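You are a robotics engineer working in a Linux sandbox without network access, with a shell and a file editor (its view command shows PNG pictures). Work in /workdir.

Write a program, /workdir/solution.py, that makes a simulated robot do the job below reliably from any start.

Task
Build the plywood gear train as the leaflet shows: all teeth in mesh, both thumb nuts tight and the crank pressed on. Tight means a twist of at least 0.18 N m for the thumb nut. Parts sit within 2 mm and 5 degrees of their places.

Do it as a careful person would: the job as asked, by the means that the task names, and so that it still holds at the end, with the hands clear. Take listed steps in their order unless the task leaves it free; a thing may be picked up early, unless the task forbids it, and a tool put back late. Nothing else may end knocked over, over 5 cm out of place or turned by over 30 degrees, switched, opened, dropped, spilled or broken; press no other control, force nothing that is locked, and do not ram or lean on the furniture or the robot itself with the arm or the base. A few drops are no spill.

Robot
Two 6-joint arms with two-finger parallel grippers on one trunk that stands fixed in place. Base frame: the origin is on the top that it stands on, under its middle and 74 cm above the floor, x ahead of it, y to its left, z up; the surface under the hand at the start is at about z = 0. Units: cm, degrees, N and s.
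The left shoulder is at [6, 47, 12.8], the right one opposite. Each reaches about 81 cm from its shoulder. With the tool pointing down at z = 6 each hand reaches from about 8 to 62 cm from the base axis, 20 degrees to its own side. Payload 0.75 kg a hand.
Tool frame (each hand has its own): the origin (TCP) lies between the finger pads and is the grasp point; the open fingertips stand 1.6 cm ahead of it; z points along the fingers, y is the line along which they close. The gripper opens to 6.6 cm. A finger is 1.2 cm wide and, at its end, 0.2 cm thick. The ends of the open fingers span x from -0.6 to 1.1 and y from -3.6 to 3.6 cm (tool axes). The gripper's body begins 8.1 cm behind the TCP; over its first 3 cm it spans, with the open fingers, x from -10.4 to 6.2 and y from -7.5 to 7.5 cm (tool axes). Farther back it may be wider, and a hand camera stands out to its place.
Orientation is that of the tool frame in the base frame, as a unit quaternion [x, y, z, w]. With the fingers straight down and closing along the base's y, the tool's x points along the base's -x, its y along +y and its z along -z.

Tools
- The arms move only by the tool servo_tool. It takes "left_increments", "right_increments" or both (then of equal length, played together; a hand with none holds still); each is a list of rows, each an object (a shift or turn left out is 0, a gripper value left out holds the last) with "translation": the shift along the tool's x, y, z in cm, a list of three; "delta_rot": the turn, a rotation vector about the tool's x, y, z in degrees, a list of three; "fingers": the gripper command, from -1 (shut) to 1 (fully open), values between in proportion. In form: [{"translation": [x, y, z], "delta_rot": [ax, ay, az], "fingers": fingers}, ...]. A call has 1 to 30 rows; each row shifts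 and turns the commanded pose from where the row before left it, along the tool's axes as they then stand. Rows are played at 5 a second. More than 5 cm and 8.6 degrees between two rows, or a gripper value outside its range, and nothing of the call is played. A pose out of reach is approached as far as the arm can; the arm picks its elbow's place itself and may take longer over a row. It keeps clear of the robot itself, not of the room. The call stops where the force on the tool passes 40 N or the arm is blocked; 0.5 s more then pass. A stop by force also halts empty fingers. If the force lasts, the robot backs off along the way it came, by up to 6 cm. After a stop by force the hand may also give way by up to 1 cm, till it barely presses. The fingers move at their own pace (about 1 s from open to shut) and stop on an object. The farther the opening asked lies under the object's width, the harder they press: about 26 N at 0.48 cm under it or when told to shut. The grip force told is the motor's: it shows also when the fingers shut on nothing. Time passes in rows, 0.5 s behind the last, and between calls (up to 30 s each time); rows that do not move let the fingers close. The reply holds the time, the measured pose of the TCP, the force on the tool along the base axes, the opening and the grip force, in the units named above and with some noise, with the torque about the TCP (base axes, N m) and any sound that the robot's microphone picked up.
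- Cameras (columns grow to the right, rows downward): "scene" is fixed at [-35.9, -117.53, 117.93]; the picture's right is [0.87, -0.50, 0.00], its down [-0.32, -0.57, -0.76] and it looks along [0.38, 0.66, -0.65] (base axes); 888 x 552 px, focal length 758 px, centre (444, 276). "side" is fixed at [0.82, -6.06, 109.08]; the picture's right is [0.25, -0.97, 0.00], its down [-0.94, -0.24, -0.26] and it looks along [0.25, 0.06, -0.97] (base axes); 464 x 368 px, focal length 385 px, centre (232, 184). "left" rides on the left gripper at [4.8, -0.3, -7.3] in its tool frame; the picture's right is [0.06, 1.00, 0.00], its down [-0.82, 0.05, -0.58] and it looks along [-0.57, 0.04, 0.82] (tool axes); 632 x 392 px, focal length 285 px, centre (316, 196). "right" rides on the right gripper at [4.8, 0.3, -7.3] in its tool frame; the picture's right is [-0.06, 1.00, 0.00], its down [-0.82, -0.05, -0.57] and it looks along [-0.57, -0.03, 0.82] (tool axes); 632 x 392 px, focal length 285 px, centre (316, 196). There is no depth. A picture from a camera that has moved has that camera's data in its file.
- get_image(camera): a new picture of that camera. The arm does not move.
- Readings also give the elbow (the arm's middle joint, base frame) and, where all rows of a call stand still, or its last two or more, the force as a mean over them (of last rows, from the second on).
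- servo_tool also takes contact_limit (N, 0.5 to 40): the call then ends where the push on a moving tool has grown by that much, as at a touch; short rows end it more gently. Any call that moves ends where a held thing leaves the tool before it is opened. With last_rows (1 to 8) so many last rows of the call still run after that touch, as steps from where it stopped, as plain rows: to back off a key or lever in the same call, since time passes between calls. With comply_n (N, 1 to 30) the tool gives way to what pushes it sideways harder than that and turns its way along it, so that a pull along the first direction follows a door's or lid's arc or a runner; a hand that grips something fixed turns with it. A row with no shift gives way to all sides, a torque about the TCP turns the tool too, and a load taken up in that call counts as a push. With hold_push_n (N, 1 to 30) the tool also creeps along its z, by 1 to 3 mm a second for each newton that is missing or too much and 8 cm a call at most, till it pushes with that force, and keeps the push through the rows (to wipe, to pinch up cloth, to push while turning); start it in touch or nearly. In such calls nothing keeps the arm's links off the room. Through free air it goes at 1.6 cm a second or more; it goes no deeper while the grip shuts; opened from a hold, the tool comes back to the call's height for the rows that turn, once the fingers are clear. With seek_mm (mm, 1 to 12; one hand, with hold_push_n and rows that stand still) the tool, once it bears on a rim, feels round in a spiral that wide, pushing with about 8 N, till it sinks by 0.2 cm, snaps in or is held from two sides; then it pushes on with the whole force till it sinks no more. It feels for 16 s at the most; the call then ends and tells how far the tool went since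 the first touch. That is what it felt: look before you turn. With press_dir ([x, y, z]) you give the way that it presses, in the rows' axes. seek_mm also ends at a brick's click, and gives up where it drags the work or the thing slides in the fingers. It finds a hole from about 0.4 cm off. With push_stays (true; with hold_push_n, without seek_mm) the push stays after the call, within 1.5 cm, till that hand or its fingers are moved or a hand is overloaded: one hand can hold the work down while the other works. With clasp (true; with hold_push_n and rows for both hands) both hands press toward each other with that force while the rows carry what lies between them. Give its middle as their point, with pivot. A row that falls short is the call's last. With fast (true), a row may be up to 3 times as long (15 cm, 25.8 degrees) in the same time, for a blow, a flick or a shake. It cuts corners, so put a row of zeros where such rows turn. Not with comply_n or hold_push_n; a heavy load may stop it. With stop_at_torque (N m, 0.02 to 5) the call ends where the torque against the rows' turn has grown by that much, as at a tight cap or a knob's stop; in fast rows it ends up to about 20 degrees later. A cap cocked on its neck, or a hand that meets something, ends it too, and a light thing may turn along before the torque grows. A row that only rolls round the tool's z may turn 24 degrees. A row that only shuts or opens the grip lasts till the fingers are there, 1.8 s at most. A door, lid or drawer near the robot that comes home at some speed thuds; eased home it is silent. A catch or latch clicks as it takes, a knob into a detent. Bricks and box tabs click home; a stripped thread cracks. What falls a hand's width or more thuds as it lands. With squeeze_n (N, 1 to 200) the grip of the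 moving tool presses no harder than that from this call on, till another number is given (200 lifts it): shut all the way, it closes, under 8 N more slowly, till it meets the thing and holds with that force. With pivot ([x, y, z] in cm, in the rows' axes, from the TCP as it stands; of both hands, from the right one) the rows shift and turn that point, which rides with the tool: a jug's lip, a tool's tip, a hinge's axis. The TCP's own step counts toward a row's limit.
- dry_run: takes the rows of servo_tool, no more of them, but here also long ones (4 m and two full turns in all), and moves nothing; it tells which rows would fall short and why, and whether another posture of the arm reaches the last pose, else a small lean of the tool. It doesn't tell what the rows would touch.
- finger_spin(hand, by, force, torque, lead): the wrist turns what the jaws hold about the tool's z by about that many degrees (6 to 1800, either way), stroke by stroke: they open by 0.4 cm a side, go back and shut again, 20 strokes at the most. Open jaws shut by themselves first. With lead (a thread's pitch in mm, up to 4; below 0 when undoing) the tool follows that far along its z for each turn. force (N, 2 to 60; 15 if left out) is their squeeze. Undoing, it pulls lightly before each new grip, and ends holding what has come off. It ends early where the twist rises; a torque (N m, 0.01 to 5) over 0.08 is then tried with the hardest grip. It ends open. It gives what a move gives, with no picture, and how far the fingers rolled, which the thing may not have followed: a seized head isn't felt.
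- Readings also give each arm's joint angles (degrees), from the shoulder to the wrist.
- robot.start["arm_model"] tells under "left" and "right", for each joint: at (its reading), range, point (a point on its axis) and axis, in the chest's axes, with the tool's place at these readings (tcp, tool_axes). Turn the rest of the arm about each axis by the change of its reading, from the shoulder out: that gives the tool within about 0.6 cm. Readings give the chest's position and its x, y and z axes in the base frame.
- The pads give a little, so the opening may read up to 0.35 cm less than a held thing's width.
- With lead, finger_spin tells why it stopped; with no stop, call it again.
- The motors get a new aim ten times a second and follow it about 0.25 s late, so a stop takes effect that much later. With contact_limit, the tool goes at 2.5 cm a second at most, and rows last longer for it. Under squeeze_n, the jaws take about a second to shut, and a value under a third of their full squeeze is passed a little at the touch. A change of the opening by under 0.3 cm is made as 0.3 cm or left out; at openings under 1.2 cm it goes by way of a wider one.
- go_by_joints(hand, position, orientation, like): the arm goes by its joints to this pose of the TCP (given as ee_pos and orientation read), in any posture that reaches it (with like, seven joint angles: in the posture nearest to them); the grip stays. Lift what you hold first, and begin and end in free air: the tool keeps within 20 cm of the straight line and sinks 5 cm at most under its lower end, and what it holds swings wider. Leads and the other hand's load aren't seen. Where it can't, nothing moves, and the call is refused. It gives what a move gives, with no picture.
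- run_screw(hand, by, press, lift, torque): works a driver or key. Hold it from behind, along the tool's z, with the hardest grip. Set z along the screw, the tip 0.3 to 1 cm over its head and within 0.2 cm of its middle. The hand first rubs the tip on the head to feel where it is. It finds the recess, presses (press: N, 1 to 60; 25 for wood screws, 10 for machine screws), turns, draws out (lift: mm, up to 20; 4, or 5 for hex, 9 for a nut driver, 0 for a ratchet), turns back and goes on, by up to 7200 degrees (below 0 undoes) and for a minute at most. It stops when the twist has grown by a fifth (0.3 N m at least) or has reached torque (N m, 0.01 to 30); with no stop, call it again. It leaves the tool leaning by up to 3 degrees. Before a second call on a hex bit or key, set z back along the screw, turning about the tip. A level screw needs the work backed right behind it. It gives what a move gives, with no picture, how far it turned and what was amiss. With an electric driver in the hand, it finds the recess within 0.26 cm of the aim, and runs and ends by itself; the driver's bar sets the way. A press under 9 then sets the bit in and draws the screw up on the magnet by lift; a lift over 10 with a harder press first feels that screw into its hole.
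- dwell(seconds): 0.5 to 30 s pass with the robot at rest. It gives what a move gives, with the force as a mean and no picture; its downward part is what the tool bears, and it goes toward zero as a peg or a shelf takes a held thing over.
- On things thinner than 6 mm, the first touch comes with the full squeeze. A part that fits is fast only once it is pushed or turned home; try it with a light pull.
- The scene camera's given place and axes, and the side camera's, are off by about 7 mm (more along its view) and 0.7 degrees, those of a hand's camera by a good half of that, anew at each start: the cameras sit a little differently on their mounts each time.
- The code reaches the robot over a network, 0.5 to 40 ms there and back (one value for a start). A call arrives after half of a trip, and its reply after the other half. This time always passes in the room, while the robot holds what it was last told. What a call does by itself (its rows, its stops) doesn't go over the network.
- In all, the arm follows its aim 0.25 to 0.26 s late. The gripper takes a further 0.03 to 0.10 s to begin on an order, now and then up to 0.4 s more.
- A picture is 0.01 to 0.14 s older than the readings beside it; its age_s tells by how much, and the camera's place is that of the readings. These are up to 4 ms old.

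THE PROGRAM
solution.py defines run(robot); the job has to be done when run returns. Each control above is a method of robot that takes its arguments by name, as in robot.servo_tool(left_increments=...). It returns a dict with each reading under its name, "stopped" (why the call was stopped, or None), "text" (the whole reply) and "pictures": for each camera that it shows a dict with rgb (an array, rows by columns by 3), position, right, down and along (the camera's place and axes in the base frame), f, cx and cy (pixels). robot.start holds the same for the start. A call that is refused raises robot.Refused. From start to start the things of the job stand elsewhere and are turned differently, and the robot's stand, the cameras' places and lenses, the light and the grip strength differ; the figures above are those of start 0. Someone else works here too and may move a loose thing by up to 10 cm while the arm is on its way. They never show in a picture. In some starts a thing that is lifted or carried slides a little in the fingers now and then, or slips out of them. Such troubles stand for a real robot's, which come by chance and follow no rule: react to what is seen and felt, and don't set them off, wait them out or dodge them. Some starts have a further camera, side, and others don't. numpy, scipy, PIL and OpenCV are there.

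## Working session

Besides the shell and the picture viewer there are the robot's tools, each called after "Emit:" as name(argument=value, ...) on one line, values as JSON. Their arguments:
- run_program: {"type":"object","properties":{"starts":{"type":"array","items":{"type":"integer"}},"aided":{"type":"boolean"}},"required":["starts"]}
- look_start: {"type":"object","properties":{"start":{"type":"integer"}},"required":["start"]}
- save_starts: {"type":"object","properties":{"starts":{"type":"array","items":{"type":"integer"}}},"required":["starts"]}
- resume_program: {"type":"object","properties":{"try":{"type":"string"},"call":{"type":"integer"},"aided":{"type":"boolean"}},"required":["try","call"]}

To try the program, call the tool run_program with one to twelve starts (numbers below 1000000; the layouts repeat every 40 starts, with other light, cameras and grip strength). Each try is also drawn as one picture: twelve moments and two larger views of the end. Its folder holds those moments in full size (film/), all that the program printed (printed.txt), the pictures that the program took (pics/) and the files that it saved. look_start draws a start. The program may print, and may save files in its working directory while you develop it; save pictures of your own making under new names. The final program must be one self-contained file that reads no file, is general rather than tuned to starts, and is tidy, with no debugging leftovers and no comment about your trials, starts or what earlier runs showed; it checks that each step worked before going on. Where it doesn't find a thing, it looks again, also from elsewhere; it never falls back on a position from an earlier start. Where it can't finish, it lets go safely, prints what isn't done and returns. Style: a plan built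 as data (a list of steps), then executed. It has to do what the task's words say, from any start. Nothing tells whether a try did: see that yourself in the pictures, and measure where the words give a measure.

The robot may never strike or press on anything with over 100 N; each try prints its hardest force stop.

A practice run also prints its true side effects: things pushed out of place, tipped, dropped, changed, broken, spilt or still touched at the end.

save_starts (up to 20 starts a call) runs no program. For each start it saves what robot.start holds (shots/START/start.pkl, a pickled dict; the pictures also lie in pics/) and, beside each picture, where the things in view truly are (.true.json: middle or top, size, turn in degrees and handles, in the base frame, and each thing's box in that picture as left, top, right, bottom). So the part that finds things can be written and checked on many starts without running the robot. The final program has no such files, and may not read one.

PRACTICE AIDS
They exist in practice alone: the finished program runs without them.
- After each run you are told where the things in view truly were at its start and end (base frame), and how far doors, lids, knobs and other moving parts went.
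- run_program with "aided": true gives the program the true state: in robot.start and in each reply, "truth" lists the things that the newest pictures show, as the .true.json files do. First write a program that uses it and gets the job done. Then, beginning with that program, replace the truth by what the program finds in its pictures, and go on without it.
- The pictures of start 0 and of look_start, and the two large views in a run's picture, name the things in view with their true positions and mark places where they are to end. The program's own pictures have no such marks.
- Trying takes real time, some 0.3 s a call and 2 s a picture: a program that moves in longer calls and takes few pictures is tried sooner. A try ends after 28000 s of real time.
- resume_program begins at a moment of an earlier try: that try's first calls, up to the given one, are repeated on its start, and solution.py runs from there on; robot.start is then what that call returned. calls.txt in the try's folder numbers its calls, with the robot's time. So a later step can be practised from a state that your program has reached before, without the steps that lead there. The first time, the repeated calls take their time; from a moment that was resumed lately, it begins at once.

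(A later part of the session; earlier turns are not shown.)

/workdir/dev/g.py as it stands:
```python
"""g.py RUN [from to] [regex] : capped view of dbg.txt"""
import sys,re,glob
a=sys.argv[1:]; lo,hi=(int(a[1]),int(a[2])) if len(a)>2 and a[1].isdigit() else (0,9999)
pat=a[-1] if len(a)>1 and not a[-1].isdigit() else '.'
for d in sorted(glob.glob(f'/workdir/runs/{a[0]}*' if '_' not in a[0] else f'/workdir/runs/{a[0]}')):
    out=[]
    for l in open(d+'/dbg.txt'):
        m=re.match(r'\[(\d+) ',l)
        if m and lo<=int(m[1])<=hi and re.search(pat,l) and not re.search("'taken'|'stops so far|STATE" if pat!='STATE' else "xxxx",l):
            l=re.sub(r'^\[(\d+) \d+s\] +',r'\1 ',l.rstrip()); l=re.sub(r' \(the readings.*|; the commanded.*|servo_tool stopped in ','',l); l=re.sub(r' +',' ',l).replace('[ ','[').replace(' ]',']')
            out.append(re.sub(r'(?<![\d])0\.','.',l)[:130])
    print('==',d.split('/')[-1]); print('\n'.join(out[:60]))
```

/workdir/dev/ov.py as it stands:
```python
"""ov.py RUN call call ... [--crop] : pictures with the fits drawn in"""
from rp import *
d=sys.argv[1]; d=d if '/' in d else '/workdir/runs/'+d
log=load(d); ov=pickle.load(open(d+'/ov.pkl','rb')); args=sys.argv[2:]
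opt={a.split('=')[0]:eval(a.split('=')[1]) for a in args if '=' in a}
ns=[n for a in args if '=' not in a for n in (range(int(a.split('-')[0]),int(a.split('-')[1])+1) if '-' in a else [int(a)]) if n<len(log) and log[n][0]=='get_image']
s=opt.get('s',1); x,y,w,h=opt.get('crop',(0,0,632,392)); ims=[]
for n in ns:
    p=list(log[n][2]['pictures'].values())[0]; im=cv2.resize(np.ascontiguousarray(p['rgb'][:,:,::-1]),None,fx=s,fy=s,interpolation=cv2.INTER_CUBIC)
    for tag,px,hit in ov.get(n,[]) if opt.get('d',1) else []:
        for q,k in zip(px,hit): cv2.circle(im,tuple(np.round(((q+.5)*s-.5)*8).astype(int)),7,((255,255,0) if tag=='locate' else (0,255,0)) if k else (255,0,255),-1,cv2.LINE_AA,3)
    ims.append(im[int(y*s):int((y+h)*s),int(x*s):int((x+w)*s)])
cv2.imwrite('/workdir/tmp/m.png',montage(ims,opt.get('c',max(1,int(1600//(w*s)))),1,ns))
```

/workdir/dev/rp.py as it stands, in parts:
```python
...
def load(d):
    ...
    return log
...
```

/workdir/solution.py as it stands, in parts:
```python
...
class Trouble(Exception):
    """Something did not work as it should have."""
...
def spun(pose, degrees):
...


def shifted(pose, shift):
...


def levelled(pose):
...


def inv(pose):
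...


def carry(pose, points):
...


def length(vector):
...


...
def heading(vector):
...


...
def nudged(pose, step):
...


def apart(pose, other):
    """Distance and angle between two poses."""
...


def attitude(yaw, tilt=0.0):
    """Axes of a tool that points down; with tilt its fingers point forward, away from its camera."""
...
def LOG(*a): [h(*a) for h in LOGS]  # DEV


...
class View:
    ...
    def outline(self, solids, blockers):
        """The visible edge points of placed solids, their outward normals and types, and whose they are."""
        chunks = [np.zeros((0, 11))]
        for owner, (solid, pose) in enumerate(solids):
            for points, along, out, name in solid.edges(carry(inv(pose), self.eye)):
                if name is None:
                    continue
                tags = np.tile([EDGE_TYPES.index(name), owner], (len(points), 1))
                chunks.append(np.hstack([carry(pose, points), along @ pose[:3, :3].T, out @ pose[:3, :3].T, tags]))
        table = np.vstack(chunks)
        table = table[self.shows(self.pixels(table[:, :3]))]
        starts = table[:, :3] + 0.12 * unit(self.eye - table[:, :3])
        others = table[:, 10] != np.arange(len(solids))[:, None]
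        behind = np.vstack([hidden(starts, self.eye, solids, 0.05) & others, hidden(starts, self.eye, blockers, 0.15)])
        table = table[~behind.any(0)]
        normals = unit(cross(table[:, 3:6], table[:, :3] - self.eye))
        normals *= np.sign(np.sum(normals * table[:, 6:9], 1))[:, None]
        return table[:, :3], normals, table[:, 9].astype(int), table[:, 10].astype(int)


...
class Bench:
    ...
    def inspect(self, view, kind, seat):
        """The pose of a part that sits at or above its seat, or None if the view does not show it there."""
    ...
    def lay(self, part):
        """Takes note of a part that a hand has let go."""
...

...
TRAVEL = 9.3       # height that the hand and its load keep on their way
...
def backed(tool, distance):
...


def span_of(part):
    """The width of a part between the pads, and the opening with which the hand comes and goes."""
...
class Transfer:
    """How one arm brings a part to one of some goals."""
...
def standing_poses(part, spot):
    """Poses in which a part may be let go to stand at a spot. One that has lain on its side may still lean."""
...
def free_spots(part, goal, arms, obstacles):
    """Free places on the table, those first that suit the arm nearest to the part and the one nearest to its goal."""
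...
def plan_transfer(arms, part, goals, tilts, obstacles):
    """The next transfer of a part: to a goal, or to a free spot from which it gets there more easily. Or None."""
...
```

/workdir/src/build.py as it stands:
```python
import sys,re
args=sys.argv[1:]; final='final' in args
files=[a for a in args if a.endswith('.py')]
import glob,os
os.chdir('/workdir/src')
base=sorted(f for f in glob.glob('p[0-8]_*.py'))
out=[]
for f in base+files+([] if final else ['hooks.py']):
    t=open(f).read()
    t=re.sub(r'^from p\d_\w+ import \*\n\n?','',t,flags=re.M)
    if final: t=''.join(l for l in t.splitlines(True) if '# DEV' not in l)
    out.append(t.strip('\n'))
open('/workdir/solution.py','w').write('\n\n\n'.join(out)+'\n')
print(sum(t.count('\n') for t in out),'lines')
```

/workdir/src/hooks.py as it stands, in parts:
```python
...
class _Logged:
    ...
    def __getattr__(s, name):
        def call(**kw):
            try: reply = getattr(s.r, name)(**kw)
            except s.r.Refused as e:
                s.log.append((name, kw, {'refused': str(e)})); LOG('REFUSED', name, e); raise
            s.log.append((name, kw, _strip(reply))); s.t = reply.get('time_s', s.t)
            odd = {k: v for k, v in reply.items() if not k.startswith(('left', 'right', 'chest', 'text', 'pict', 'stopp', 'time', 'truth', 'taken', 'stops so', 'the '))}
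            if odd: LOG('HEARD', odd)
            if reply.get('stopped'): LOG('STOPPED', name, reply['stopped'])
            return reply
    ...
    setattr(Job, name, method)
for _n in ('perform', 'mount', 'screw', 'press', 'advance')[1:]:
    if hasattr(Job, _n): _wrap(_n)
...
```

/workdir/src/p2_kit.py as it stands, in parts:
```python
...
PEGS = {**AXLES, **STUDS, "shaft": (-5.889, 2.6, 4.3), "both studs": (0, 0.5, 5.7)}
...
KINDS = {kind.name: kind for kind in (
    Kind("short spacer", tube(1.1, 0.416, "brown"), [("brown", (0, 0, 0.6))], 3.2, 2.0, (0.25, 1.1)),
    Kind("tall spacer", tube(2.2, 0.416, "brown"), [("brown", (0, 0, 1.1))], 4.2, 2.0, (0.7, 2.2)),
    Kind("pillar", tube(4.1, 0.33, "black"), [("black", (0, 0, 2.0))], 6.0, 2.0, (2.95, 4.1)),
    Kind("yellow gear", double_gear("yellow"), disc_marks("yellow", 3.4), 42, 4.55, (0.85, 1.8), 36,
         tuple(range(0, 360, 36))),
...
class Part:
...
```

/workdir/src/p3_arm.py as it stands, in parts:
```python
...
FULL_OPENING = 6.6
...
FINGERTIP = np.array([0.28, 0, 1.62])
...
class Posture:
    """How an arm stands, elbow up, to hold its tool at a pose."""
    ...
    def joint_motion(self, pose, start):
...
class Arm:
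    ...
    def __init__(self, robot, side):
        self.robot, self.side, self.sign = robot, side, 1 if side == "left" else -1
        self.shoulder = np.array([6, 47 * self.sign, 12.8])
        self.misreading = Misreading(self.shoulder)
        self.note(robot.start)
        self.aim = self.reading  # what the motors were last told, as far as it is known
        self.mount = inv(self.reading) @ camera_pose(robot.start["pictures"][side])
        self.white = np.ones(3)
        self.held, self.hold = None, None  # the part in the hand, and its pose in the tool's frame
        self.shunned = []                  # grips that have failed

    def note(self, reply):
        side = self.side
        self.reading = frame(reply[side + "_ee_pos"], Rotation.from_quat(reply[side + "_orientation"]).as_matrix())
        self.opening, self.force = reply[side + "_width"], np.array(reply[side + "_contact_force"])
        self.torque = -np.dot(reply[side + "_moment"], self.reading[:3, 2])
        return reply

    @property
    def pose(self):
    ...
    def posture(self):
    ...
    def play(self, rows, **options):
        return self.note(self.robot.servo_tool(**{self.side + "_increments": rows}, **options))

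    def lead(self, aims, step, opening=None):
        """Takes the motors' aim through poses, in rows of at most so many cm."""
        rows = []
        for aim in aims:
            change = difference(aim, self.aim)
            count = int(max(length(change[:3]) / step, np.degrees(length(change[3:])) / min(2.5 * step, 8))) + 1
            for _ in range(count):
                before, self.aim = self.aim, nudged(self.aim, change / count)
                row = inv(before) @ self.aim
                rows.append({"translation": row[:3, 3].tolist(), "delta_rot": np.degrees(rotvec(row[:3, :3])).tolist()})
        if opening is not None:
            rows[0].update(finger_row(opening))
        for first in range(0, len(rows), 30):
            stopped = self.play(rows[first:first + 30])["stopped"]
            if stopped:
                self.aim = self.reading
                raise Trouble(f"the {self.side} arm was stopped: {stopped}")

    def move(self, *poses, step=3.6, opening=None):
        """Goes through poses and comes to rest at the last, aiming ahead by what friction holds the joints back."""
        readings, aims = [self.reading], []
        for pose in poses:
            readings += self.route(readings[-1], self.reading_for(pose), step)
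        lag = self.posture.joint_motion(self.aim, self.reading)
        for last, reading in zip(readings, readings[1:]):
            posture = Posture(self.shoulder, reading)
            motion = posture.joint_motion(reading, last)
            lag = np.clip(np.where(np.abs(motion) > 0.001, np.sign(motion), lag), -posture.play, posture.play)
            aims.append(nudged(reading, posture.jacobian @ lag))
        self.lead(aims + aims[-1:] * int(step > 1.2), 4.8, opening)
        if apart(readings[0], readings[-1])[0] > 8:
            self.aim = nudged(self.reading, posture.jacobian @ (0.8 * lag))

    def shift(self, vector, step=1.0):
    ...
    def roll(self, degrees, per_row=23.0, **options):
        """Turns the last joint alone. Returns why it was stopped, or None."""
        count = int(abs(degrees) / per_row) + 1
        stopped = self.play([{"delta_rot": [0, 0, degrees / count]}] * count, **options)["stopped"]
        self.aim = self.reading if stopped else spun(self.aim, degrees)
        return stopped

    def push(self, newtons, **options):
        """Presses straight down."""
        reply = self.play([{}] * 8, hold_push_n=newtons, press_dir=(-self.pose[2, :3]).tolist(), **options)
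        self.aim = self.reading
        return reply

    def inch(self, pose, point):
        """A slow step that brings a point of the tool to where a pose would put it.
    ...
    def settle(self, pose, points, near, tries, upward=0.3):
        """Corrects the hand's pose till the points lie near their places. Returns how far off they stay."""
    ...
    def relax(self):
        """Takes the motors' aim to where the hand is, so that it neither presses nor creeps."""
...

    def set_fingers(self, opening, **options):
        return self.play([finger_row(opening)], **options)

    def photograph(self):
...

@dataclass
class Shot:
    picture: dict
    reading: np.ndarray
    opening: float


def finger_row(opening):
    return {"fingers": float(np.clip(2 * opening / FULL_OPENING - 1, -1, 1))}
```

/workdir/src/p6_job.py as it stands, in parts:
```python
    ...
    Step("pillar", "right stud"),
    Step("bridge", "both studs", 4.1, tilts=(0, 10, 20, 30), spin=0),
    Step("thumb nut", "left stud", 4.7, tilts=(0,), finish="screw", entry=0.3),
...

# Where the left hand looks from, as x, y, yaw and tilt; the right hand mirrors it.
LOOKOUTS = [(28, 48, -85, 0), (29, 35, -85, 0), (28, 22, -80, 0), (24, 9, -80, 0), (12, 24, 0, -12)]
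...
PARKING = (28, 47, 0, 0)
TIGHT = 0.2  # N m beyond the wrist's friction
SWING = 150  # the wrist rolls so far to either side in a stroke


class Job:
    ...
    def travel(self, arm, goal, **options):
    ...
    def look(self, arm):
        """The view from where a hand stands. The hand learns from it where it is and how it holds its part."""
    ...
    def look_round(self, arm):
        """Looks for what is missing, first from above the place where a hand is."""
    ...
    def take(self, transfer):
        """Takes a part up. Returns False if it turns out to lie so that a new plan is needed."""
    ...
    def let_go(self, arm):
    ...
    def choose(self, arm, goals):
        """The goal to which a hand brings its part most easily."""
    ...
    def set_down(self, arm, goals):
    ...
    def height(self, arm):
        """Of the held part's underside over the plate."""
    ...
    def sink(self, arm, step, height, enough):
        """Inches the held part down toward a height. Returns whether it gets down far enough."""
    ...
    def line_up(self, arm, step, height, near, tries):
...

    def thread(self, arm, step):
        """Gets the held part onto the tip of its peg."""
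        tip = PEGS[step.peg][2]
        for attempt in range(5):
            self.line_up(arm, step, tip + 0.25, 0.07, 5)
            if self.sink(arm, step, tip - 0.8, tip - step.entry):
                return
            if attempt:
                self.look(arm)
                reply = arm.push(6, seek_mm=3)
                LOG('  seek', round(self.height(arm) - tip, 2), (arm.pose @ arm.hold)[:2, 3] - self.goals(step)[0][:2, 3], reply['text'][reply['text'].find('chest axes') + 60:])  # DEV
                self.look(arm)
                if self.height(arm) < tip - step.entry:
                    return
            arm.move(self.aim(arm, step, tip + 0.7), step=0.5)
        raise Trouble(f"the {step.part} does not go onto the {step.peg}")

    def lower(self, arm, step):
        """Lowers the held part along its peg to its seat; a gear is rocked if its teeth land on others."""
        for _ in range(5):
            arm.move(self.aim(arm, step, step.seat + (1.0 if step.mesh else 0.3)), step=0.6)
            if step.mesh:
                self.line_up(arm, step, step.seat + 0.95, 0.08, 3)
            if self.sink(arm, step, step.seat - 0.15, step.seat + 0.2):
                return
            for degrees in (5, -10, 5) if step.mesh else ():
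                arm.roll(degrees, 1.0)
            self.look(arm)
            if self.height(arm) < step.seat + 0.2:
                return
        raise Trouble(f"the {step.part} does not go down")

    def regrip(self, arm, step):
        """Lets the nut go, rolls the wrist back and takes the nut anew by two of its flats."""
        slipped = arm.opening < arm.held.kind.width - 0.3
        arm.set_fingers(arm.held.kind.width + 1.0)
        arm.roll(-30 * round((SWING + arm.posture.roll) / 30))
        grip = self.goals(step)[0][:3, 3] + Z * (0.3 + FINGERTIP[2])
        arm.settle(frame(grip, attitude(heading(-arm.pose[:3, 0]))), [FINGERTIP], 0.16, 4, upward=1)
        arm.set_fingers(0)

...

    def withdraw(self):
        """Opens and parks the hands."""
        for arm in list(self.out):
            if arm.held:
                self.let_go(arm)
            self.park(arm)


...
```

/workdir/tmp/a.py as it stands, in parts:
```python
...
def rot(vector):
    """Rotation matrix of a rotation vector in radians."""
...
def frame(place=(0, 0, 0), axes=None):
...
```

```bash
cd /workdir; cat > dev/c.py <<'E'
"""c.py RUN from to : readings per call"""
import pickle,sys
L=pickle.load(open(f'/workdir/runs/{sys.argv[1]}/log.pkl','rb'))
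for i in range(int(sys.argv[2]),min(int(sys.argv[3])+1,len(L))):
    n,kw,r=L[i]
    if n=='get_image': print(i,'pic',kw['camera']); continue
    s='left' if 'left_increments' in kw else 'right'
    rows=kw.get(s+'_increments',[])
    print(i,s[0],len(rows),{k:v for k,v in kw.items() if 'incr' not in k and k!='press_dir'} or '',rows[0].get('fingers','') if rows else '',r.get(s+'_ee_pos'),r.get(s+'_contact_force'),r.get(s+'_moment',[0]*3)[2],r.get(s+'_width'),r.get(s+'_grip_force'),(r.get('stopped') or '')[-40:],r.get('heard',''))
E
python dev/c.py 021_start1 118 131; python dev/g.py 021_start1 118 131 settle;  python dev/c.py 021_start5 77 87; cd dev; python ov.py 021_start1 119 122 130 141 s=1 c=2 d=0
```

```text
118 l 8 {'hold_push_n': 10}  [29.4, 7.22, 6.63] [1.7, -1.2, 12.2] 0.1 2.3 28.1  
119 pic left
120 l 1  0.1515151515151516 [29.4, 7.21, 6.65] [-0.6, -0.7, -0.4] 0.02 3.78 0.0  
121 l 2   [29.26, 7.57, 7.31] [1.0, 0.7, -5.5] -0.08 3.78 0.0  
122 pic left
123 l 1  -0.5 [29.33, 7.53, 7.52] [2.4, -3.8, 0.6] 0.11 2.28 27.3  
124 l 8   [29.37, 7.49, 7.49] [4.0, -3.1, -0.8] -0.13 2.28 26.9  
125 l 7   [29.36, 7.48, 7.52] [1.3, 0.8, 0.3] 0.04 2.28 27.1  
126 l 8   [29.38, 7.47, 7.59] [3.0, -2.1, -0.7] 0.02 2.28 27.3  
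127 l 6   [29.38, 7.46, 7.62] [1.3, -0.6, 0.0] -0.02 2.28 27.6  
128 l 6   [29.38, 7.46, 7.62] [4.2, -2.9, 0.5] -0.04 2.28 27.2  
129 l 8 {'hold_push_n': 6}  [29.39, 7.43, 7.26] [2.0, 0.5, 10.3] -0.06 2.3 27.2  
130 pic left
131 l 8 {'hold_push_n': 12}  [29.38, 7.34, 7.15] [0.1, 3.7, 14.2] -0.04 2.3 28.1  
== 021_start1
123 settle .417 [-.07 .33 -.59 1.3 .69 .01]
124 settle .362 [-.03 .29 -.62 .65 .37 .]
125 settle .352 [-.04 .28 -.59 .74 .29 .]
126 settle .331 [-.02 .27 -.52 .74 .29 -.]
127 settle .314 [-.02 .26 -.49 .57 .29 -.]
77 r 1  0.14848484848484866 [23.92, 2.95, 5.57] [0.9, 1.0, 3.0] 0.04 3.79 0.0  
78 r 2   [23.9, 2.82, 6.35] [-1.0, -4.6, -3.2] -0.09 3.79 0.0  
79 pic right
80 r 1  -0.5 [23.88, 2.88, 6.45] [-1.9, -5.2, 0.1] -0.01 2.29 30.4  
81 r 7   [23.95, 2.9, 6.39] [-2.0, -4.6, 0.2] -0.1 2.29 29.9  
82 r 8   [23.95, 2.9, 6.41] [-1.7, -3.2, 0.0] -0.12 2.29 30.5  
83 r 8   [23.94, 2.9, 6.44] [-2.8, -3.4, 0.8] -0.09 2.29 30.3  
84 r 8   [23.99, 2.88, 6.47] [-2.4, -4.0, -0.4] -0.11 2.29 29.8  
85 r 8   [24.0, 2.87, 6.5] [-2.0, -3.8, 0.2] -0.08 2.29 30.2  
86 r 8 {'hold_push_n': 6}  [23.96, 2.97, 6.32] [-0.3, 2.2, 10.6] -0.12 2.29 30.1  
87 pic right
```

View /workdir/tmp/m.png

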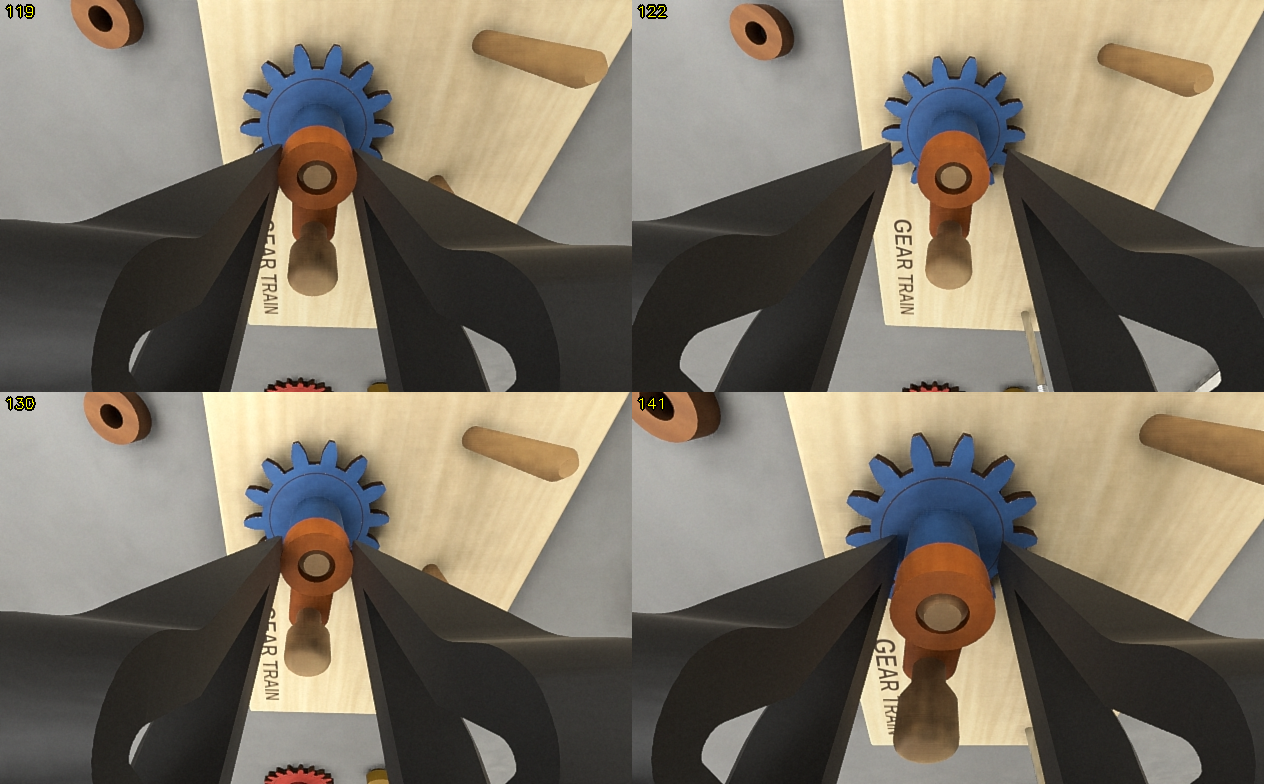

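```bash
cd /workdir/dev; cat > lag.py <<'E'
import sys; sys.path.insert(0,'/workdir/src')
from p6_job import *
import pickle
np.set_printoptions(precision=3,suppress=True,linewidth=200)
def series(run,side):
    L=pickle.load(open(f'/workdir/runs/{run}/log.pkl','rb')); sh=np.array([6,47*(1 if side=='left' else -1),12.8])
    P=lambda r: frame(r[side+'_ee_pos'],Rotation.from_quat(r[side+'_orientation']).as_matrix())
    aim=P(L[0][2]); out=[]
    for i,(n,kw,r) in enumerate(L):
        if n!='servo_tool' or side+'_increments' not in kw: continue
        for row in kw[side+'_increments']:
            aim=aim@frame(row.get('translation',(0,0,0)),rot(np.radians(row.get('delta_rot',(0,0,0)))))
        ev='stop' if r['stopped'] else 'push' if 'hold_push_n' in kw else 'reach' if 'out of reach' in r['text'] else ''
        po=Posture(sh,P(r)); W=np.r_[np.array(r[side+'_contact_force'])/100,r[side+'_moment']]
        out.append((i,ev,np.degrees(po.joint_motion(aim,P(r))),-po.jacobian.T@W,po,P(r),aim,kw))
    return out
if __name__=='__main__':
  for run in ('018_start5','018_start2','021_start1','021_start4'):
    for side in ('left','right'):
        S=series(run,side); k=next((j for j,s in enumerate(S) if s[1]),len(S)); S=S[:k]
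        lag=np.array([s[2] for s in S]); tau=np.array([s[3] for s in S]); o=[]
        for j in range(6):
            A=np.c_[tau[:,j],np.ones(len(S))]; c=np.linalg.lstsq(A,lag[:,j],rcond=None)[0]; res=lag[:,j]-A@c
            o.append(f'{c[0]:.2f}{c[1]:+.2f} r{res.std():.2f}/{lag[:,j].std():.2f}')
        print(run,side[0],len(S),' | '.join(o))
E
python lag.py
```

```text
018_start5 l 86 0.40+0.03 r0.27/0.32 | 0.21-0.25 r0.61/0.69 | 0.19+0.11 r0.39/0.56 | 0.42-0.06 r0.45/0.46 | -0.03-0.13 r0.42/0.42 | 2.12-0.07 r0.33/0.37
018_start5 r 84 0.29+0.12 r0.26/0.28 | 0.20-0.39 r0.59/0.71 | 0.16+0.26 r0.51/0.62 | 0.46+0.27 r0.39/0.40 | 0.03-0.16 r0.44/0.44 | 2.06+0.04 r0.37/0.41
018_start2 l 168 0.38-0.08 r0.23/0.28 | 0.19-0.41 r0.65/0.76 | 0.13+0.29 r0.46/0.55 | 0.13-0.44 r0.42/0.42 | 0.02-0.57 r0.43/0.43 | 2.01+0.11 r0.33/0.37
018_start2 r 105 0.07+0.01 r0.32/0.32 | 0.19-0.01 r0.66/0.71 | 0.16-0.30 r0.38/0.53 | 0.29-0.03 r0.47/0.48 | -0.01-0.03 r0.37/0.37 | 1.60+0.16 r0.45/0.47
021_start1 l 54 0.30-0.14 r0.36/0.39 | 0.18+0.02 r0.46/0.53 | 0.20-0.08 r0.43/0.59 | 0.33-0.01 r0.64/0.64 | 0.01+0.06 r0.28/0.28 | 0.93-0.11 r0.49/0.50
021_start1 r 24 0.12+0.13 r0.32/0.32 | 0.19-0.25 r0.67/0.71 | 0.10-0.10 r0.50/0.56 | 0.55+0.14 r0.57/0.58 | 0.11+0.01 r0.34/0.38 | 0.39+0.10 r0.32/0.32
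021_start4 l 47 0.23-0.04 r0.28/0.29 | 0.35-0.02 r0.52/0.65 | 0.19+0.08 r0.37/0.49 | 1.18+0.05 r0.47/0.51 | -0.05+0.08 r0.26/0.27 | 1.99+0.04 r0.38/0.42
021_start4 r 6 -0.19+0.27 r0.48/0.48 | -0.49+0.02 r0.30/0.42 | 0.15-0.30 r0.24/0.45 | 1.45-0.16 r0.55/0.66 | 0.09+0.22 r0.16/0.20 | 0.97+0.23 r0.30/0.32
```

```bash
cd /workdir/dev; python g.py 021_start3 88 107 'settle|sink|hold|locate'; python - <<'E'
from lag import *
np.set_printoptions(precision=2)
for run,side,lo,hi in (('021_start3','left',89,106),('021_start0','left',36,49)):
    S=series(run,side); prev=None
    for i,ev,lag,tau,po,P,aim,kw in S:
        if lo<=i<=hi: print(i,ev,'lag',lag,'moved',np.degrees(po.joint_motion(P,prev)),'tau',tau[:3],'play',np.degrees(po.play)[1].round(2))
        prev=P
E
```

```text
== 021_start3
90 hold 118 .85 [. . -.02 -.02 -. .91]
90 locate 253 .88 [.03 .01 .01 .19 .04 -.08] []
92 hold 121 .87 [. -. -. .04 -. .02]
92 locate 275 .88 [-.02 .01 -. -.06 .04 -.13] []
92 settle .254 [.15 -.14 .41 -.17 .04 .29]
93 settle .417 [.24 -.31 .22 -.33 .03 .29]
94 settle .432 [.09 -.39 .2 -.66 .34 .46]
95 settle .394 [.16 -.32 .3 -.88 -.07 -.02]
96 settle .31 [.11 -.25 .3 -.65 .02 .13]
98 sink 1.02 [.27 -.4] [4.9 -10.2 .9]
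99 sink .74 [.18 -.34] [6.4 -11.1 .9]
100 sink .06 [.07 -.18] [-1.4 3. 4.3]
102 hold 118 .84 [.01 . -. .02 .42 .04]
102 locate 257 .89 [.02 .01 -.02 .05 .09 -.05] [-.46]
102 settle .058 [.05 . .05 .83 .35 -.1]
103 sink .34 [.06 -.4] [6.7 -13.7 .8]
104 sink .19 [.11 -.39] [8.1 -13.3 .]
105 sink .19 [.15 -.39] [6.4 -10. 1.2]
106 hold 120 .86 [-. . .01 -. -.06 .01]
106 locate 280 .9 [-.01 -.01 .02 .03 -.03 -.16] []
89  lag [ 0.18  0.44 -0.66 -0.24 -0.03  0.02] moved [ 12.31  27.34 -58.45  -0.88  32.06 -80.6 ] tau [-0.11 -1.01 -2.95] play 0.71
91  lag [ 0.07  0.24  0.11 -0.2  -0.25  0.19] moved [-0.01  1.27 -0.31  0.04 -2.52 -0.8 ] tau [-0.46  0.53 -0.47] play 0.72
93  lag [ 0.04 -0.15  0.83 -0.38 -0.35  0.15] moved [ 0.03  0.4  -0.33 -0.07 -0.21  0.04] tau [-0.16  1.23  0.46] play 0.72
94  lag [ 0.06 -1.33  0.93 -0.05 -0.39  0.25] moved [-0.02 -0.11  0.23 -0.44 -0.28 -0.09] tau [0.42 0.57 3.62] play 0.72
95  lag [ 0.06 -1.37  0.44 -0.02  0.07  0.45] moved [ 0.   -0.41  0.52  0.26 -0.5   0.44] tau [-0.17 -0.29  3.26] play 0.72
96  lag [ 0.09 -1.15  0.45 -0.07  0.13  0.11] moved [-0.03  0.01 -0.01  0.03  0.25 -0.2 ] tau [0.02 0.96 3.62] play 0.72
97  lag [ 0.07 -1.05  0.62 -0.12 -0.1   0.62] moved [ 0.01 -0.13 -0.18  0.11 -0.01 -0.01] tau [-0.17  0.53  2.49] play 0.72
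98  lag [ 0.08 -1.03  1.03 -0.39 -0.4   0.6 ] moved [-0.   -0.01 -0.09  0.08 -0.11 -0.02] tau [0.2  0.86 3.1 ] play 0.72
99  lag [ 0.08 -1.    0.35 -0.28  0.18  0.55] moved [-0.   -0.03  0.59 -0.15 -0.5   0.04] tau [-0.26  0.93  3.5 ] play 0.72
100  lag [ 0.05 -0.06  0.7  -0.16 -0.38  0.51] moved [ 0.01  0.99 -0.39 -0.09  0.71  0.03] tau [-0.1   2.01  0.36] play 0.72
101  lag [-0.3  -1.52 -0.19 -0.04  0.    0.37] moved [-0.05 -0.45 -0.09  0.29  0.76  0.04] tau [-0.62 -2.42 -0.93] play 0.72
103  lag [-0.24 -1.62  1.1  -0.01 -0.68  0.17] moved [-0.04 -0.18  0.64 -0.4  -1.8   0.22] tau [0.1  1.09 4.19] play 0.72
104  lag [-0.17 -1.22  0.48 -0.    0.01 -0.25] moved [-0.07 -0.31  0.82  0.3  -1.02 -0.12] tau [-0.47  0.71  4.06] play 0.72
105  lag [-0.2  -1.07  0.86  0.11 -0.35 -0.04] moved [ 0.03 -0.04  0.08  0.04 -0.14 -0.47] tau [-0.47  1.12  3.41] play 0.72
37  lag [ 0.35 -1.41  1.41 -0.35 -0.74  0.33] moved [ 0.09  0.15 -0.3  -0.19 -0.29 -0.01] tau [0.35 1.78 4.18] play 0.77
38  lag [ 0.36 -1.61  1.01 -0.4  -0.42  0.39] moved [-0.01 -0.26  0.69  0.23 -0.32  0.1 ] tau [0.23 1.78 4.62] play 0.77
39  lag [ 0.34 -1.64  0.97 -0.53 -0.5   0.48] moved [ 0.02  0.03  0.06 -0.02  0.07 -0.09] tau [0.31 1.16 4.37] play 0.77
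40  lag [ 0.36 -1.55  0.81 -0.65 -0.37  0.51] moved [-0.02 -0.09  0.15  0.09 -0.13 -0.02] tau [0.75 0.58 3.14] play 0.77
41  lag [ 0.33 -1.48  0.72 -0.56 -0.42  0.47] moved [ 0.03 -0.07  0.09 -0.09  0.05  0.04] tau [ 0.02 -0.09  2.16] play 0.77
42  lag [ 0.25 -1.34  0.46 -0.58 -0.14  0.35] moved [ 0.01 -0.02  0.96  0.02 -1.1   0.14] tau [0.36 1.84 4.92] play 0.77
43  lag [ 0.23 -1.01  0.53 -0.51 -0.32  0.33] moved [ 0.02 -0.07  0.81 -0.07 -0.82  0.04] tau [0.39 0.29 1.72] play 0.77
44  lag [ 0.16 -0.02  0.45 -0.32 -0.23  0.25] moved [ 0.05  1.03 -0.21 -0.2   0.05  0.08] tau [ 0.2  -0.76 -2.25] play 0.77
45  lag [ 0.12 -1.07  1.44 -0.16 -1.6   0.14] moved [-0.03  0.01  0.67  0.04 -1.   -0.02] tau [0.53 2.44 2.76] play 0.77
46  lag [ 0.12 -1.33  0.94 -0.22 -0.81  0.32] moved [-0.    0.06  0.8  -0.   -0.86  0.02] tau [ 0.39 -0.55  1.37] play 0.77
47  lag [ 0.1  -1.3   0.87 -0.17 -0.77  0.3 ] moved [ 0.03 -0.08  0.57 -0.05 -0.74  0.05] tau [1.25 0.94 3.13] play 0.77
48  lag [ 0.09 -1.11  0.95 -0.23 -0.86  0.33] moved [ 0.   -0.   -0.01  0.    0.02 -0.  ] tau [0.41 1.25 2.85] play 0.77
```

```bash
cd /workdir/src; python - <<'E'
def sub(f,a,b):
    t=open(f).read(); assert t.count(a)==1,(f,a,t.count(a)); open(f,'w').write(t.replace(a,b))
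# aim resync
sub('p3_arm.py','''        self.note(robot.start)
        self.aim = self.reading  # what the motors were last told, as far as it is known
''','''        self.heard = ""
        self.note(robot.start)
        self.aim, self.aim_known = self.reading, False  # what the motors were last told
''')
sub('p3_arm.py','''        self.torque = -np.dot(reply[side + "_moment"], self.reading[:3, 2])
''','''        self.torque = -np.dot(reply[side + "_moment"], self.reading[:3, 2])
        self.heard += reply.get("heard", "")
''')
sub('p3_arm.py','''        return self.note(self.robot.servo_tool(**{self.side + "_increments": rows}, **options))
''','''        """Plays rows. Returns why they were stopped, or None."""
        reply = self.note(self.robot.servo_tool(**{self.side + "_increments": rows}, **options))
        if reply["stopped"] or "hold_push_n" in options or "out of reach" in reply["text"]:
            self.aim, self.aim_known = self.reading, False
        return reply["stopped"]
''')
sub('p3_arm.py','''            stopped = self.play(rows[first:first + 30])["stopped"]
            if stopped:
                self.aim = self.reading
''','''            stopped = self.play(rows[first:first + 30])
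            if stopped:
''')
sub('p3_arm.py','''        if apart(readings[0], readings[-1])[0] > 8:
            self.aim = nudged(self.reading, posture.jacobian @ (0.8 * lag))
''','''        if apart(readings[0], readings[-1])[0] > (8 if self.aim_known else 1.8):
            self.aim, self.aim_known = nudged(self.reading, posture.jacobian @ (0.8 * lag)), True
''')
sub('p3_arm.py','''        count = int(abs(degrees) / per_row) + 1
        stopped = self.play([{"delta_rot": [0, 0, degrees / count]}] * count, **options)["stopped"]
        self.aim = self.reading if stopped else spun(self.aim, degrees)
        return stopped
''','''        count, self.aim = int(abs(degrees) / per_row) + 1, spun(self.aim, degrees)
        return self.play([{"delta_rot": [0, 0, degrees / count]}] * count, **options)
''')
sub('p3_arm.py','''        reply = self.play([{}] * 8, hold_push_n=newtons, press_dir=(-self.pose[2, :3]).tolist(), **options)
        self.aim = self.reading
        return reply
''','''        self.play([{}] * 8, hold_push_n=newtons, press_dir=(-self.pose[2, :3]).tolist(), **options)
''')
sub('p3_arm.py','''    def set_fingers(self, opening, **options):
        return self.play([finger_row(opening)], **options)
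''','''    def set_fingers(self, opening):
        self.play([finger_row(opening)])
''')
t=open('p6_job.py').read()
a,b=t.index('@dataclass\nclass Step'),t.index('# Where the left hand looks from')
t=t[:a]+'''@dataclass
class Step:
    """Something to do with a part on a peg. Its seat is the height of its underside above the plate."""
    action: str
    part: str
    peg: str
    seat: float = 0.0
    tilts: tuple = (0, 10, 20, -12)  # of the hand that mounts it
    spin: float = None               # the way it faces on the plate, if that is given
    mesh: tuple = None               # its teeth, the gear that they engage, and that gear's teeth
    threaded: bool = False

    def __str__(self):
        return f"{self.action} the {self.part} on the {self.peg}"


PLAN = [
    Step("mount", "short spacer", "middle axle"),
    Step("mount", "tall spacer", "right axle"),
    Step("mount", "yellow gear", "left axle"),
    Step("mount", "blue gear", "front axle", mesh=(14, "yellow gear", 20)),
    Step("mount", "green gear", "middle axle", 1.1, mesh=(20, "yellow gear", 10)),
    Step("mount", "red gear", "right axle", 2.2, mesh=(18, "green gear", 10)),
    Step("mount", "pillar", "left stud"),
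    Step("mount", "pillar", "right stud"),
    Step("mount", "bridge", "studs", 4.1, tilts=(0, 10, 20, 30), spin=0),
    Step("mount", "thumb nut", "left stud", 4.7, tilts=(0,), threaded=True),
    Step("tighten", "thumb nut", "left stud", 4.7),
    Step("mount", "thumb nut", "right stud", 4.7, tilts=(0,), threaded=True),
    Step("tighten", "thumb nut", "right stud", 4.7),
    Step("mount", "crank", "shaft", 3.05, tilts=(0, 10), spin=-90),
    Step("press", "crank", "shaft", 3.05, spin=-90),
]

'''+t[b:]
a,b=t.index('    def thread(self, arm, step):'),t.index('    def withdraw(self):')
t=t[:a]+'''    def thread(self, arm, step):
        """Gets the held part onto the tip of its peg."""
        tip = PEGS[step.peg][2]
        entered = tip - (0.3 if step.threaded else 0.5)
        for attempt in range(6):
            self.line_up(arm, step, tip + 0.25, 0.07, 5)
            if self.sink(arm, step, tip - 0.8, entered):
                return
            if attempt and step.peg in PEGS.keys() - {"studs"}:
                self.look(arm)
                arm.push(6, seek_mm=3)
                LOG('  seek', round(self.height(arm) - tip, 2), (arm.pose @ arm.hold)[:2, 3] - self.goals(step)[0][:2, 3])  # DEV
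            self.look(arm)
            if self.height(arm) < entered:
                return
            arm.move(self.aim(arm, step, tip + 0.7), step=0.5)
        raise Trouble(f"the {step.part} does not go onto the {step.peg}")

    def lower(self, arm, step):
        """Lowers the held part along its peg to its seat; a gear is rocked if its teeth land on others."""
        for _ in range(5):
            arm.move(self.aim(arm, step, step.seat + (1.0 if step.mesh else 0.3)), step=0.6)
            if step.mesh:
                self.line_up(arm, step, step.seat + 0.95, 0.08, 3)
            if self.sink(arm, step, step.seat - 0.15, step.seat + 0.2):
                return
            for degrees in (5, -10, 5) if step.mesh else ():
                arm.roll(degrees, 1.0)
            self.look(arm)
            if self.height(arm) < step.seat + 0.2:
                return
        raise Trouble(f"the {step.part} does not go down")

    def place(self, arm, step):
        """Brings the held part to its seat, a nut onto its thread. Returns whether it is then seen to sit there."""
        bench, goal, tip = self.bench, self.choose(arm, self.goals(step)), PEGS[step.peg][2]
        self.travel(arm, shifted(goal, Z * (tip + 2.2 - step.seat)) @ inv(arm.hold))
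        self.look(arm)
        arm.move(self.aim(arm, step, tip + 0.6), step=0.6)
        arm.heard = ""
        self.thread(arm, step)
        if step.threaded:
            arm.roll(SWING - arm.posture.roll, 12, stop_at_torque=SEATED)
        else:
            self.lower(arm, step)
        part = self.let_go(arm)
        seat = min(self.goals(step), key=lambda goal: apart(goal, part.pose)[1])
        arm.shift(Z * max(tip + 1 - step.seat, 3), step=1.5)
        part.pose = bench.inspect(self.look(arm), part.kind, seat)
        if part.pose is None:
            raise Trouble(f"the {step.part} is not to be seen on the {step.peg}")
        if part.pose[2, 3] - seat[2, 3] > (0.85 if step.threaded else 0.25):
            bench.lay(part)
            return False
        part.pose = frame((part.pose if step.threaded else seat)[:3, 3], levelled(part.pose)[:3, :3])
        bench.mounted.append(part)
        return True

    def mount(self, step):
        """Brings a step's part to its seat or nearer to it. Returns whether the step is done."""
        bench, goals = self.bench, self.goals(step)
        parts = [part for part in bench.loose if part.kind.name == step.part]
        plans = (plan_transfer(self.arms, part, goals, step.tilts, bench.obstacles(part))
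                 for part in sorted(parts, key=lambda part: -part.pose[1, 3]))
        transfer = next(filter(None, plans), None)
        if transfer is None:
            raise Trouble(f"no way was found to bring the {step.part}" if parts else f"the {step.part} was not found")
        LOG('transfer', step, transfer.arm.side, transfer.tilt, round(transfer.cost, 1), transfer.goals is goals)  # DEV
        if not self.take(transfer):
            return False
        if transfer.goals is goals:
            return self.place(transfer.arm, step)
        self.set_down(transfer.arm, transfer.goals)
        return False

    # ------------------------------------------------------------ fastening

    def reach_over(self, step):
        """Brings a hand over the part that is mounted on a step's peg. Returns the arm and the part."""
        seat = self.goals(step)[0]
        part = min((part for part in self.bench.mounted if part.kind.name == step.part),
                   key=lambda part: apart(part.pose, seat)[0])
        options = [(arm, *Transfer(0, arm, part, 0, 0, None, []).grip(self.bench.obstacles(part))) for arm in self.arms]
        arm, _, tool = min(options, key=lambda option: option[1] + 3 * (option[0] not in self.out))
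        if length((tool - arm.pose)[:2, 3]) > 1.5:
            self.travel(arm, backed(tool, 3), opening=span_of(part)[1])
            self.look(arm)
        return arm, part

    def rise_and_check(self, arm, step, part):
        """Returns whether a part that a hand has worked on is seen to be down on its seat."""
        arm.shift(3 * Z)
        others = replace_mounted = [other for other in self.bench.mounted if other is not part]
        self.bench.mounted = others
        seat = frame(self.goals(step)[0][:3, 3], part.pose[:3, :3])
        seen = self.bench.inspect(self.look(arm), part.kind, seat)
        self.bench.mounted = others + [part]
        if seen is None:
            raise Trouble(f"the {step.part} is not to be seen on the {step.peg}")
        part.pose = levelled(seen)
        return seen[2, 3] - seat[2, 3] < 0.15

    def regrip(self, arm, step):
        """Rolls the open hand back and takes the nut anew. Returns the friction that was felt in the wrist."""
        def centre():
            grip = self.goals(step)[0][:3, 3] + Z * (0.3 + FINGERTIP[2])
            arm.settle(frame(grip, attitude(heading(-arm.pose[:3, 0]))), [FINGERTIP], 0.16, 4, upward=1)

        slipped = arm.opening < KINDS[step.part].width - 0.3
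        arm.set_fingers(KINDS[step.part].width + 1.5)
        if slipped:
            centre()
        arm.roll(-30 * round((SWING + arm.posture.roll) / 30))
        friction = abs(arm.torque)
        centre()
        arm.set_fingers(0)
        arm.relax()
        return friction

    def twist(self, arm, friction):
        """Turns a nut that has met its seat on in small steps, as hard as the fingers can. Returns the twist."""
        twists, width = [0.0], arm.opening
        while len(twists) < 18 and max(twists[:-5], default=0) < 0.12 and arm.opening > width - 0.15:
            arm.roll(4, 2.5)
            twists.append(arm.torque - friction)
            LOG('   twist', round(arm.torque, 2), round(arm.posture.roll, 1), arm.opening)  # DEV
        return max(twists)

    def tighten(self, step):
        """Runs a nut down stroke by stroke and twists it. Returns whether it was felt to be tight."""
        (arm, nut), frictions, twist = self.reach_over(step), [], 0.0
        for _ in range(16):
            frictions.append(self.regrip(arm, step))
            if twist < SEATED:
                twist = SEATED if arm.roll(SWING - arm.posture.roll, 12, stop_at_torque=SEATED) else 0.0
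                LOG('  stroke', round(carry(arm.pose, FINGERTIP)[2] - 6.5, 2), round(arm.torque, 2), round(frictions[-1], 2), round(arm.posture.roll), arm.opening, self.robot.log[-1][2][arm.side + '_grip_force'], twist)  # DEV
                continue
            twist = self.twist(arm, np.median(frictions))
            LOG('  twisted', round(twist, 2), np.median(frictions))  # DEV
            if twist > TIGHT:
                arm.set_fingers(span_of(nut)[1])
                return self.rise_and_check(arm, step, nut)
        raise Trouble(f"the {step.part} does not come tight")

    def press(self, step):
        """Presses on the crank's hub with a fingertip either side of the shaft. Returns whether it is home."""
        arm, crank = self.reach_over(step)
        axes = attitude(heading(-arm.pose[:3, 0]))
        on_hub = frame(carry(crank.pose, Z * crank.kind.grip[1]) - axes @ FINGERTIP, axes)
        arm.settle(shifted(on_hub, Z), [FINGERTIP], 0.4, 3, upward=1)
        arm.set_fingers(1.55)
        self.look(arm)
        arm.settle(shifted(on_hub, 0.3 * Z), [FINGERTIP], 0.08, 6)
        for _ in range(2):
            arm.inch(shifted(on_hub, -0.1 * Z), FINGERTIP)
        LOG('  on hub', carry(inv(crank.pose), carry(arm.pose, FINGERTIP)), arm.force, arm.opening)  # DEV
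        for newtons in (10, 14, 18, 22, 26, 30):
            arm.push(newtons)
            LOG('  press', newtons, carry(inv(crank.pose), carry(arm.pose, FINGERTIP)), arm.force, arm.opening, arm.heard)  # DEV
            if "snap" in arm.heard:
                break
        return self.rise_and_check(arm, step, crank) and "snap" in arm.heard

    # ------------------------------------------------------------ carrying out a step

    def recover(self):
        """After trouble: the working hand comes up, puts aside what it still holds, and looks round."""
        arm, = self.out
        arm.play([{}] * 3)
        if arm.opening < 0.8:
            arm.held = None
        if not arm.held:
            arm.set_fingers(min(arm.opening + 1, FULL_OPENING))
        arm.shift(Z * max(0.0, TRAVEL + 3 - arm.pose[2, 3]))
        if arm.held:
            part, obstacles = Part(arm.held.kind, arm.pose @ arm.hold), self.bench.obstacles()
            spots = free_spots(part, part.pose, [arm], obstacles)
            self.set_down(arm, [pose for spot in spots[:6] for pose in standing_poses(part, spot)])
        self.look_round(arm)

    def perform(self, step):
        troubles = []
        for _ in range(9):
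            try:
                if getattr(self, step.action)(step):
                    return
            except Trouble as trouble:
                LOG('TROUBLE', trouble)  # DEV
                troubles.append(trouble)
                if len(troubles) > 3:
                    raise
                self.recover()
        raise Trouble(f"the {step.part} does not stay in its place")

'''+t[b:]
t=t.replace('others = replace_mounted = ','others = ')
t=t.replace('''TIGHT = 0.2  # N m beyond the wrist's friction
SWING = 150  # the wrist rolls so far to either side in a stroke
''','''SEATED, TIGHT = 0.08, 0.21  # twists of a nut in N m, beyond the wrist's friction
SWING = 150                 # the wrist rolls so far to either side in a stroke
''')
open('p6_job.py','w').write(t)
sub('p2_kit.py','"both studs"','"studs"')
sub('hooks.py',"for _n in ('perform', 'mount', 'screw', 'press', 'advance')[1:]:","for _n in ('mount', 'place', 'tighten', 'press'):")
sub('hooks.py',"if odd: LOG('HEARD', odd)","odd.pop('taken', 0); odd.pop('stops so far', 0)\n            if odd: LOG('HEARD', odd)\n            if 'out of reach' in reply['text']: LOG('REACH', reply['text'].split('out of reach')[1][38:130])")
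E
cat > x_end.py <<'E'
PLAN[:] = [Step("mount", "blue gear", "front axle"), *PLAN[6:]]
E
sed -i 's/"both studs"/"studs"/' ../dev/pl1.py
python build.py x_end.py; python -c "import ast;ast.parse(open('/workdir/solution.py').read())"
```

```text
1766 lines
```

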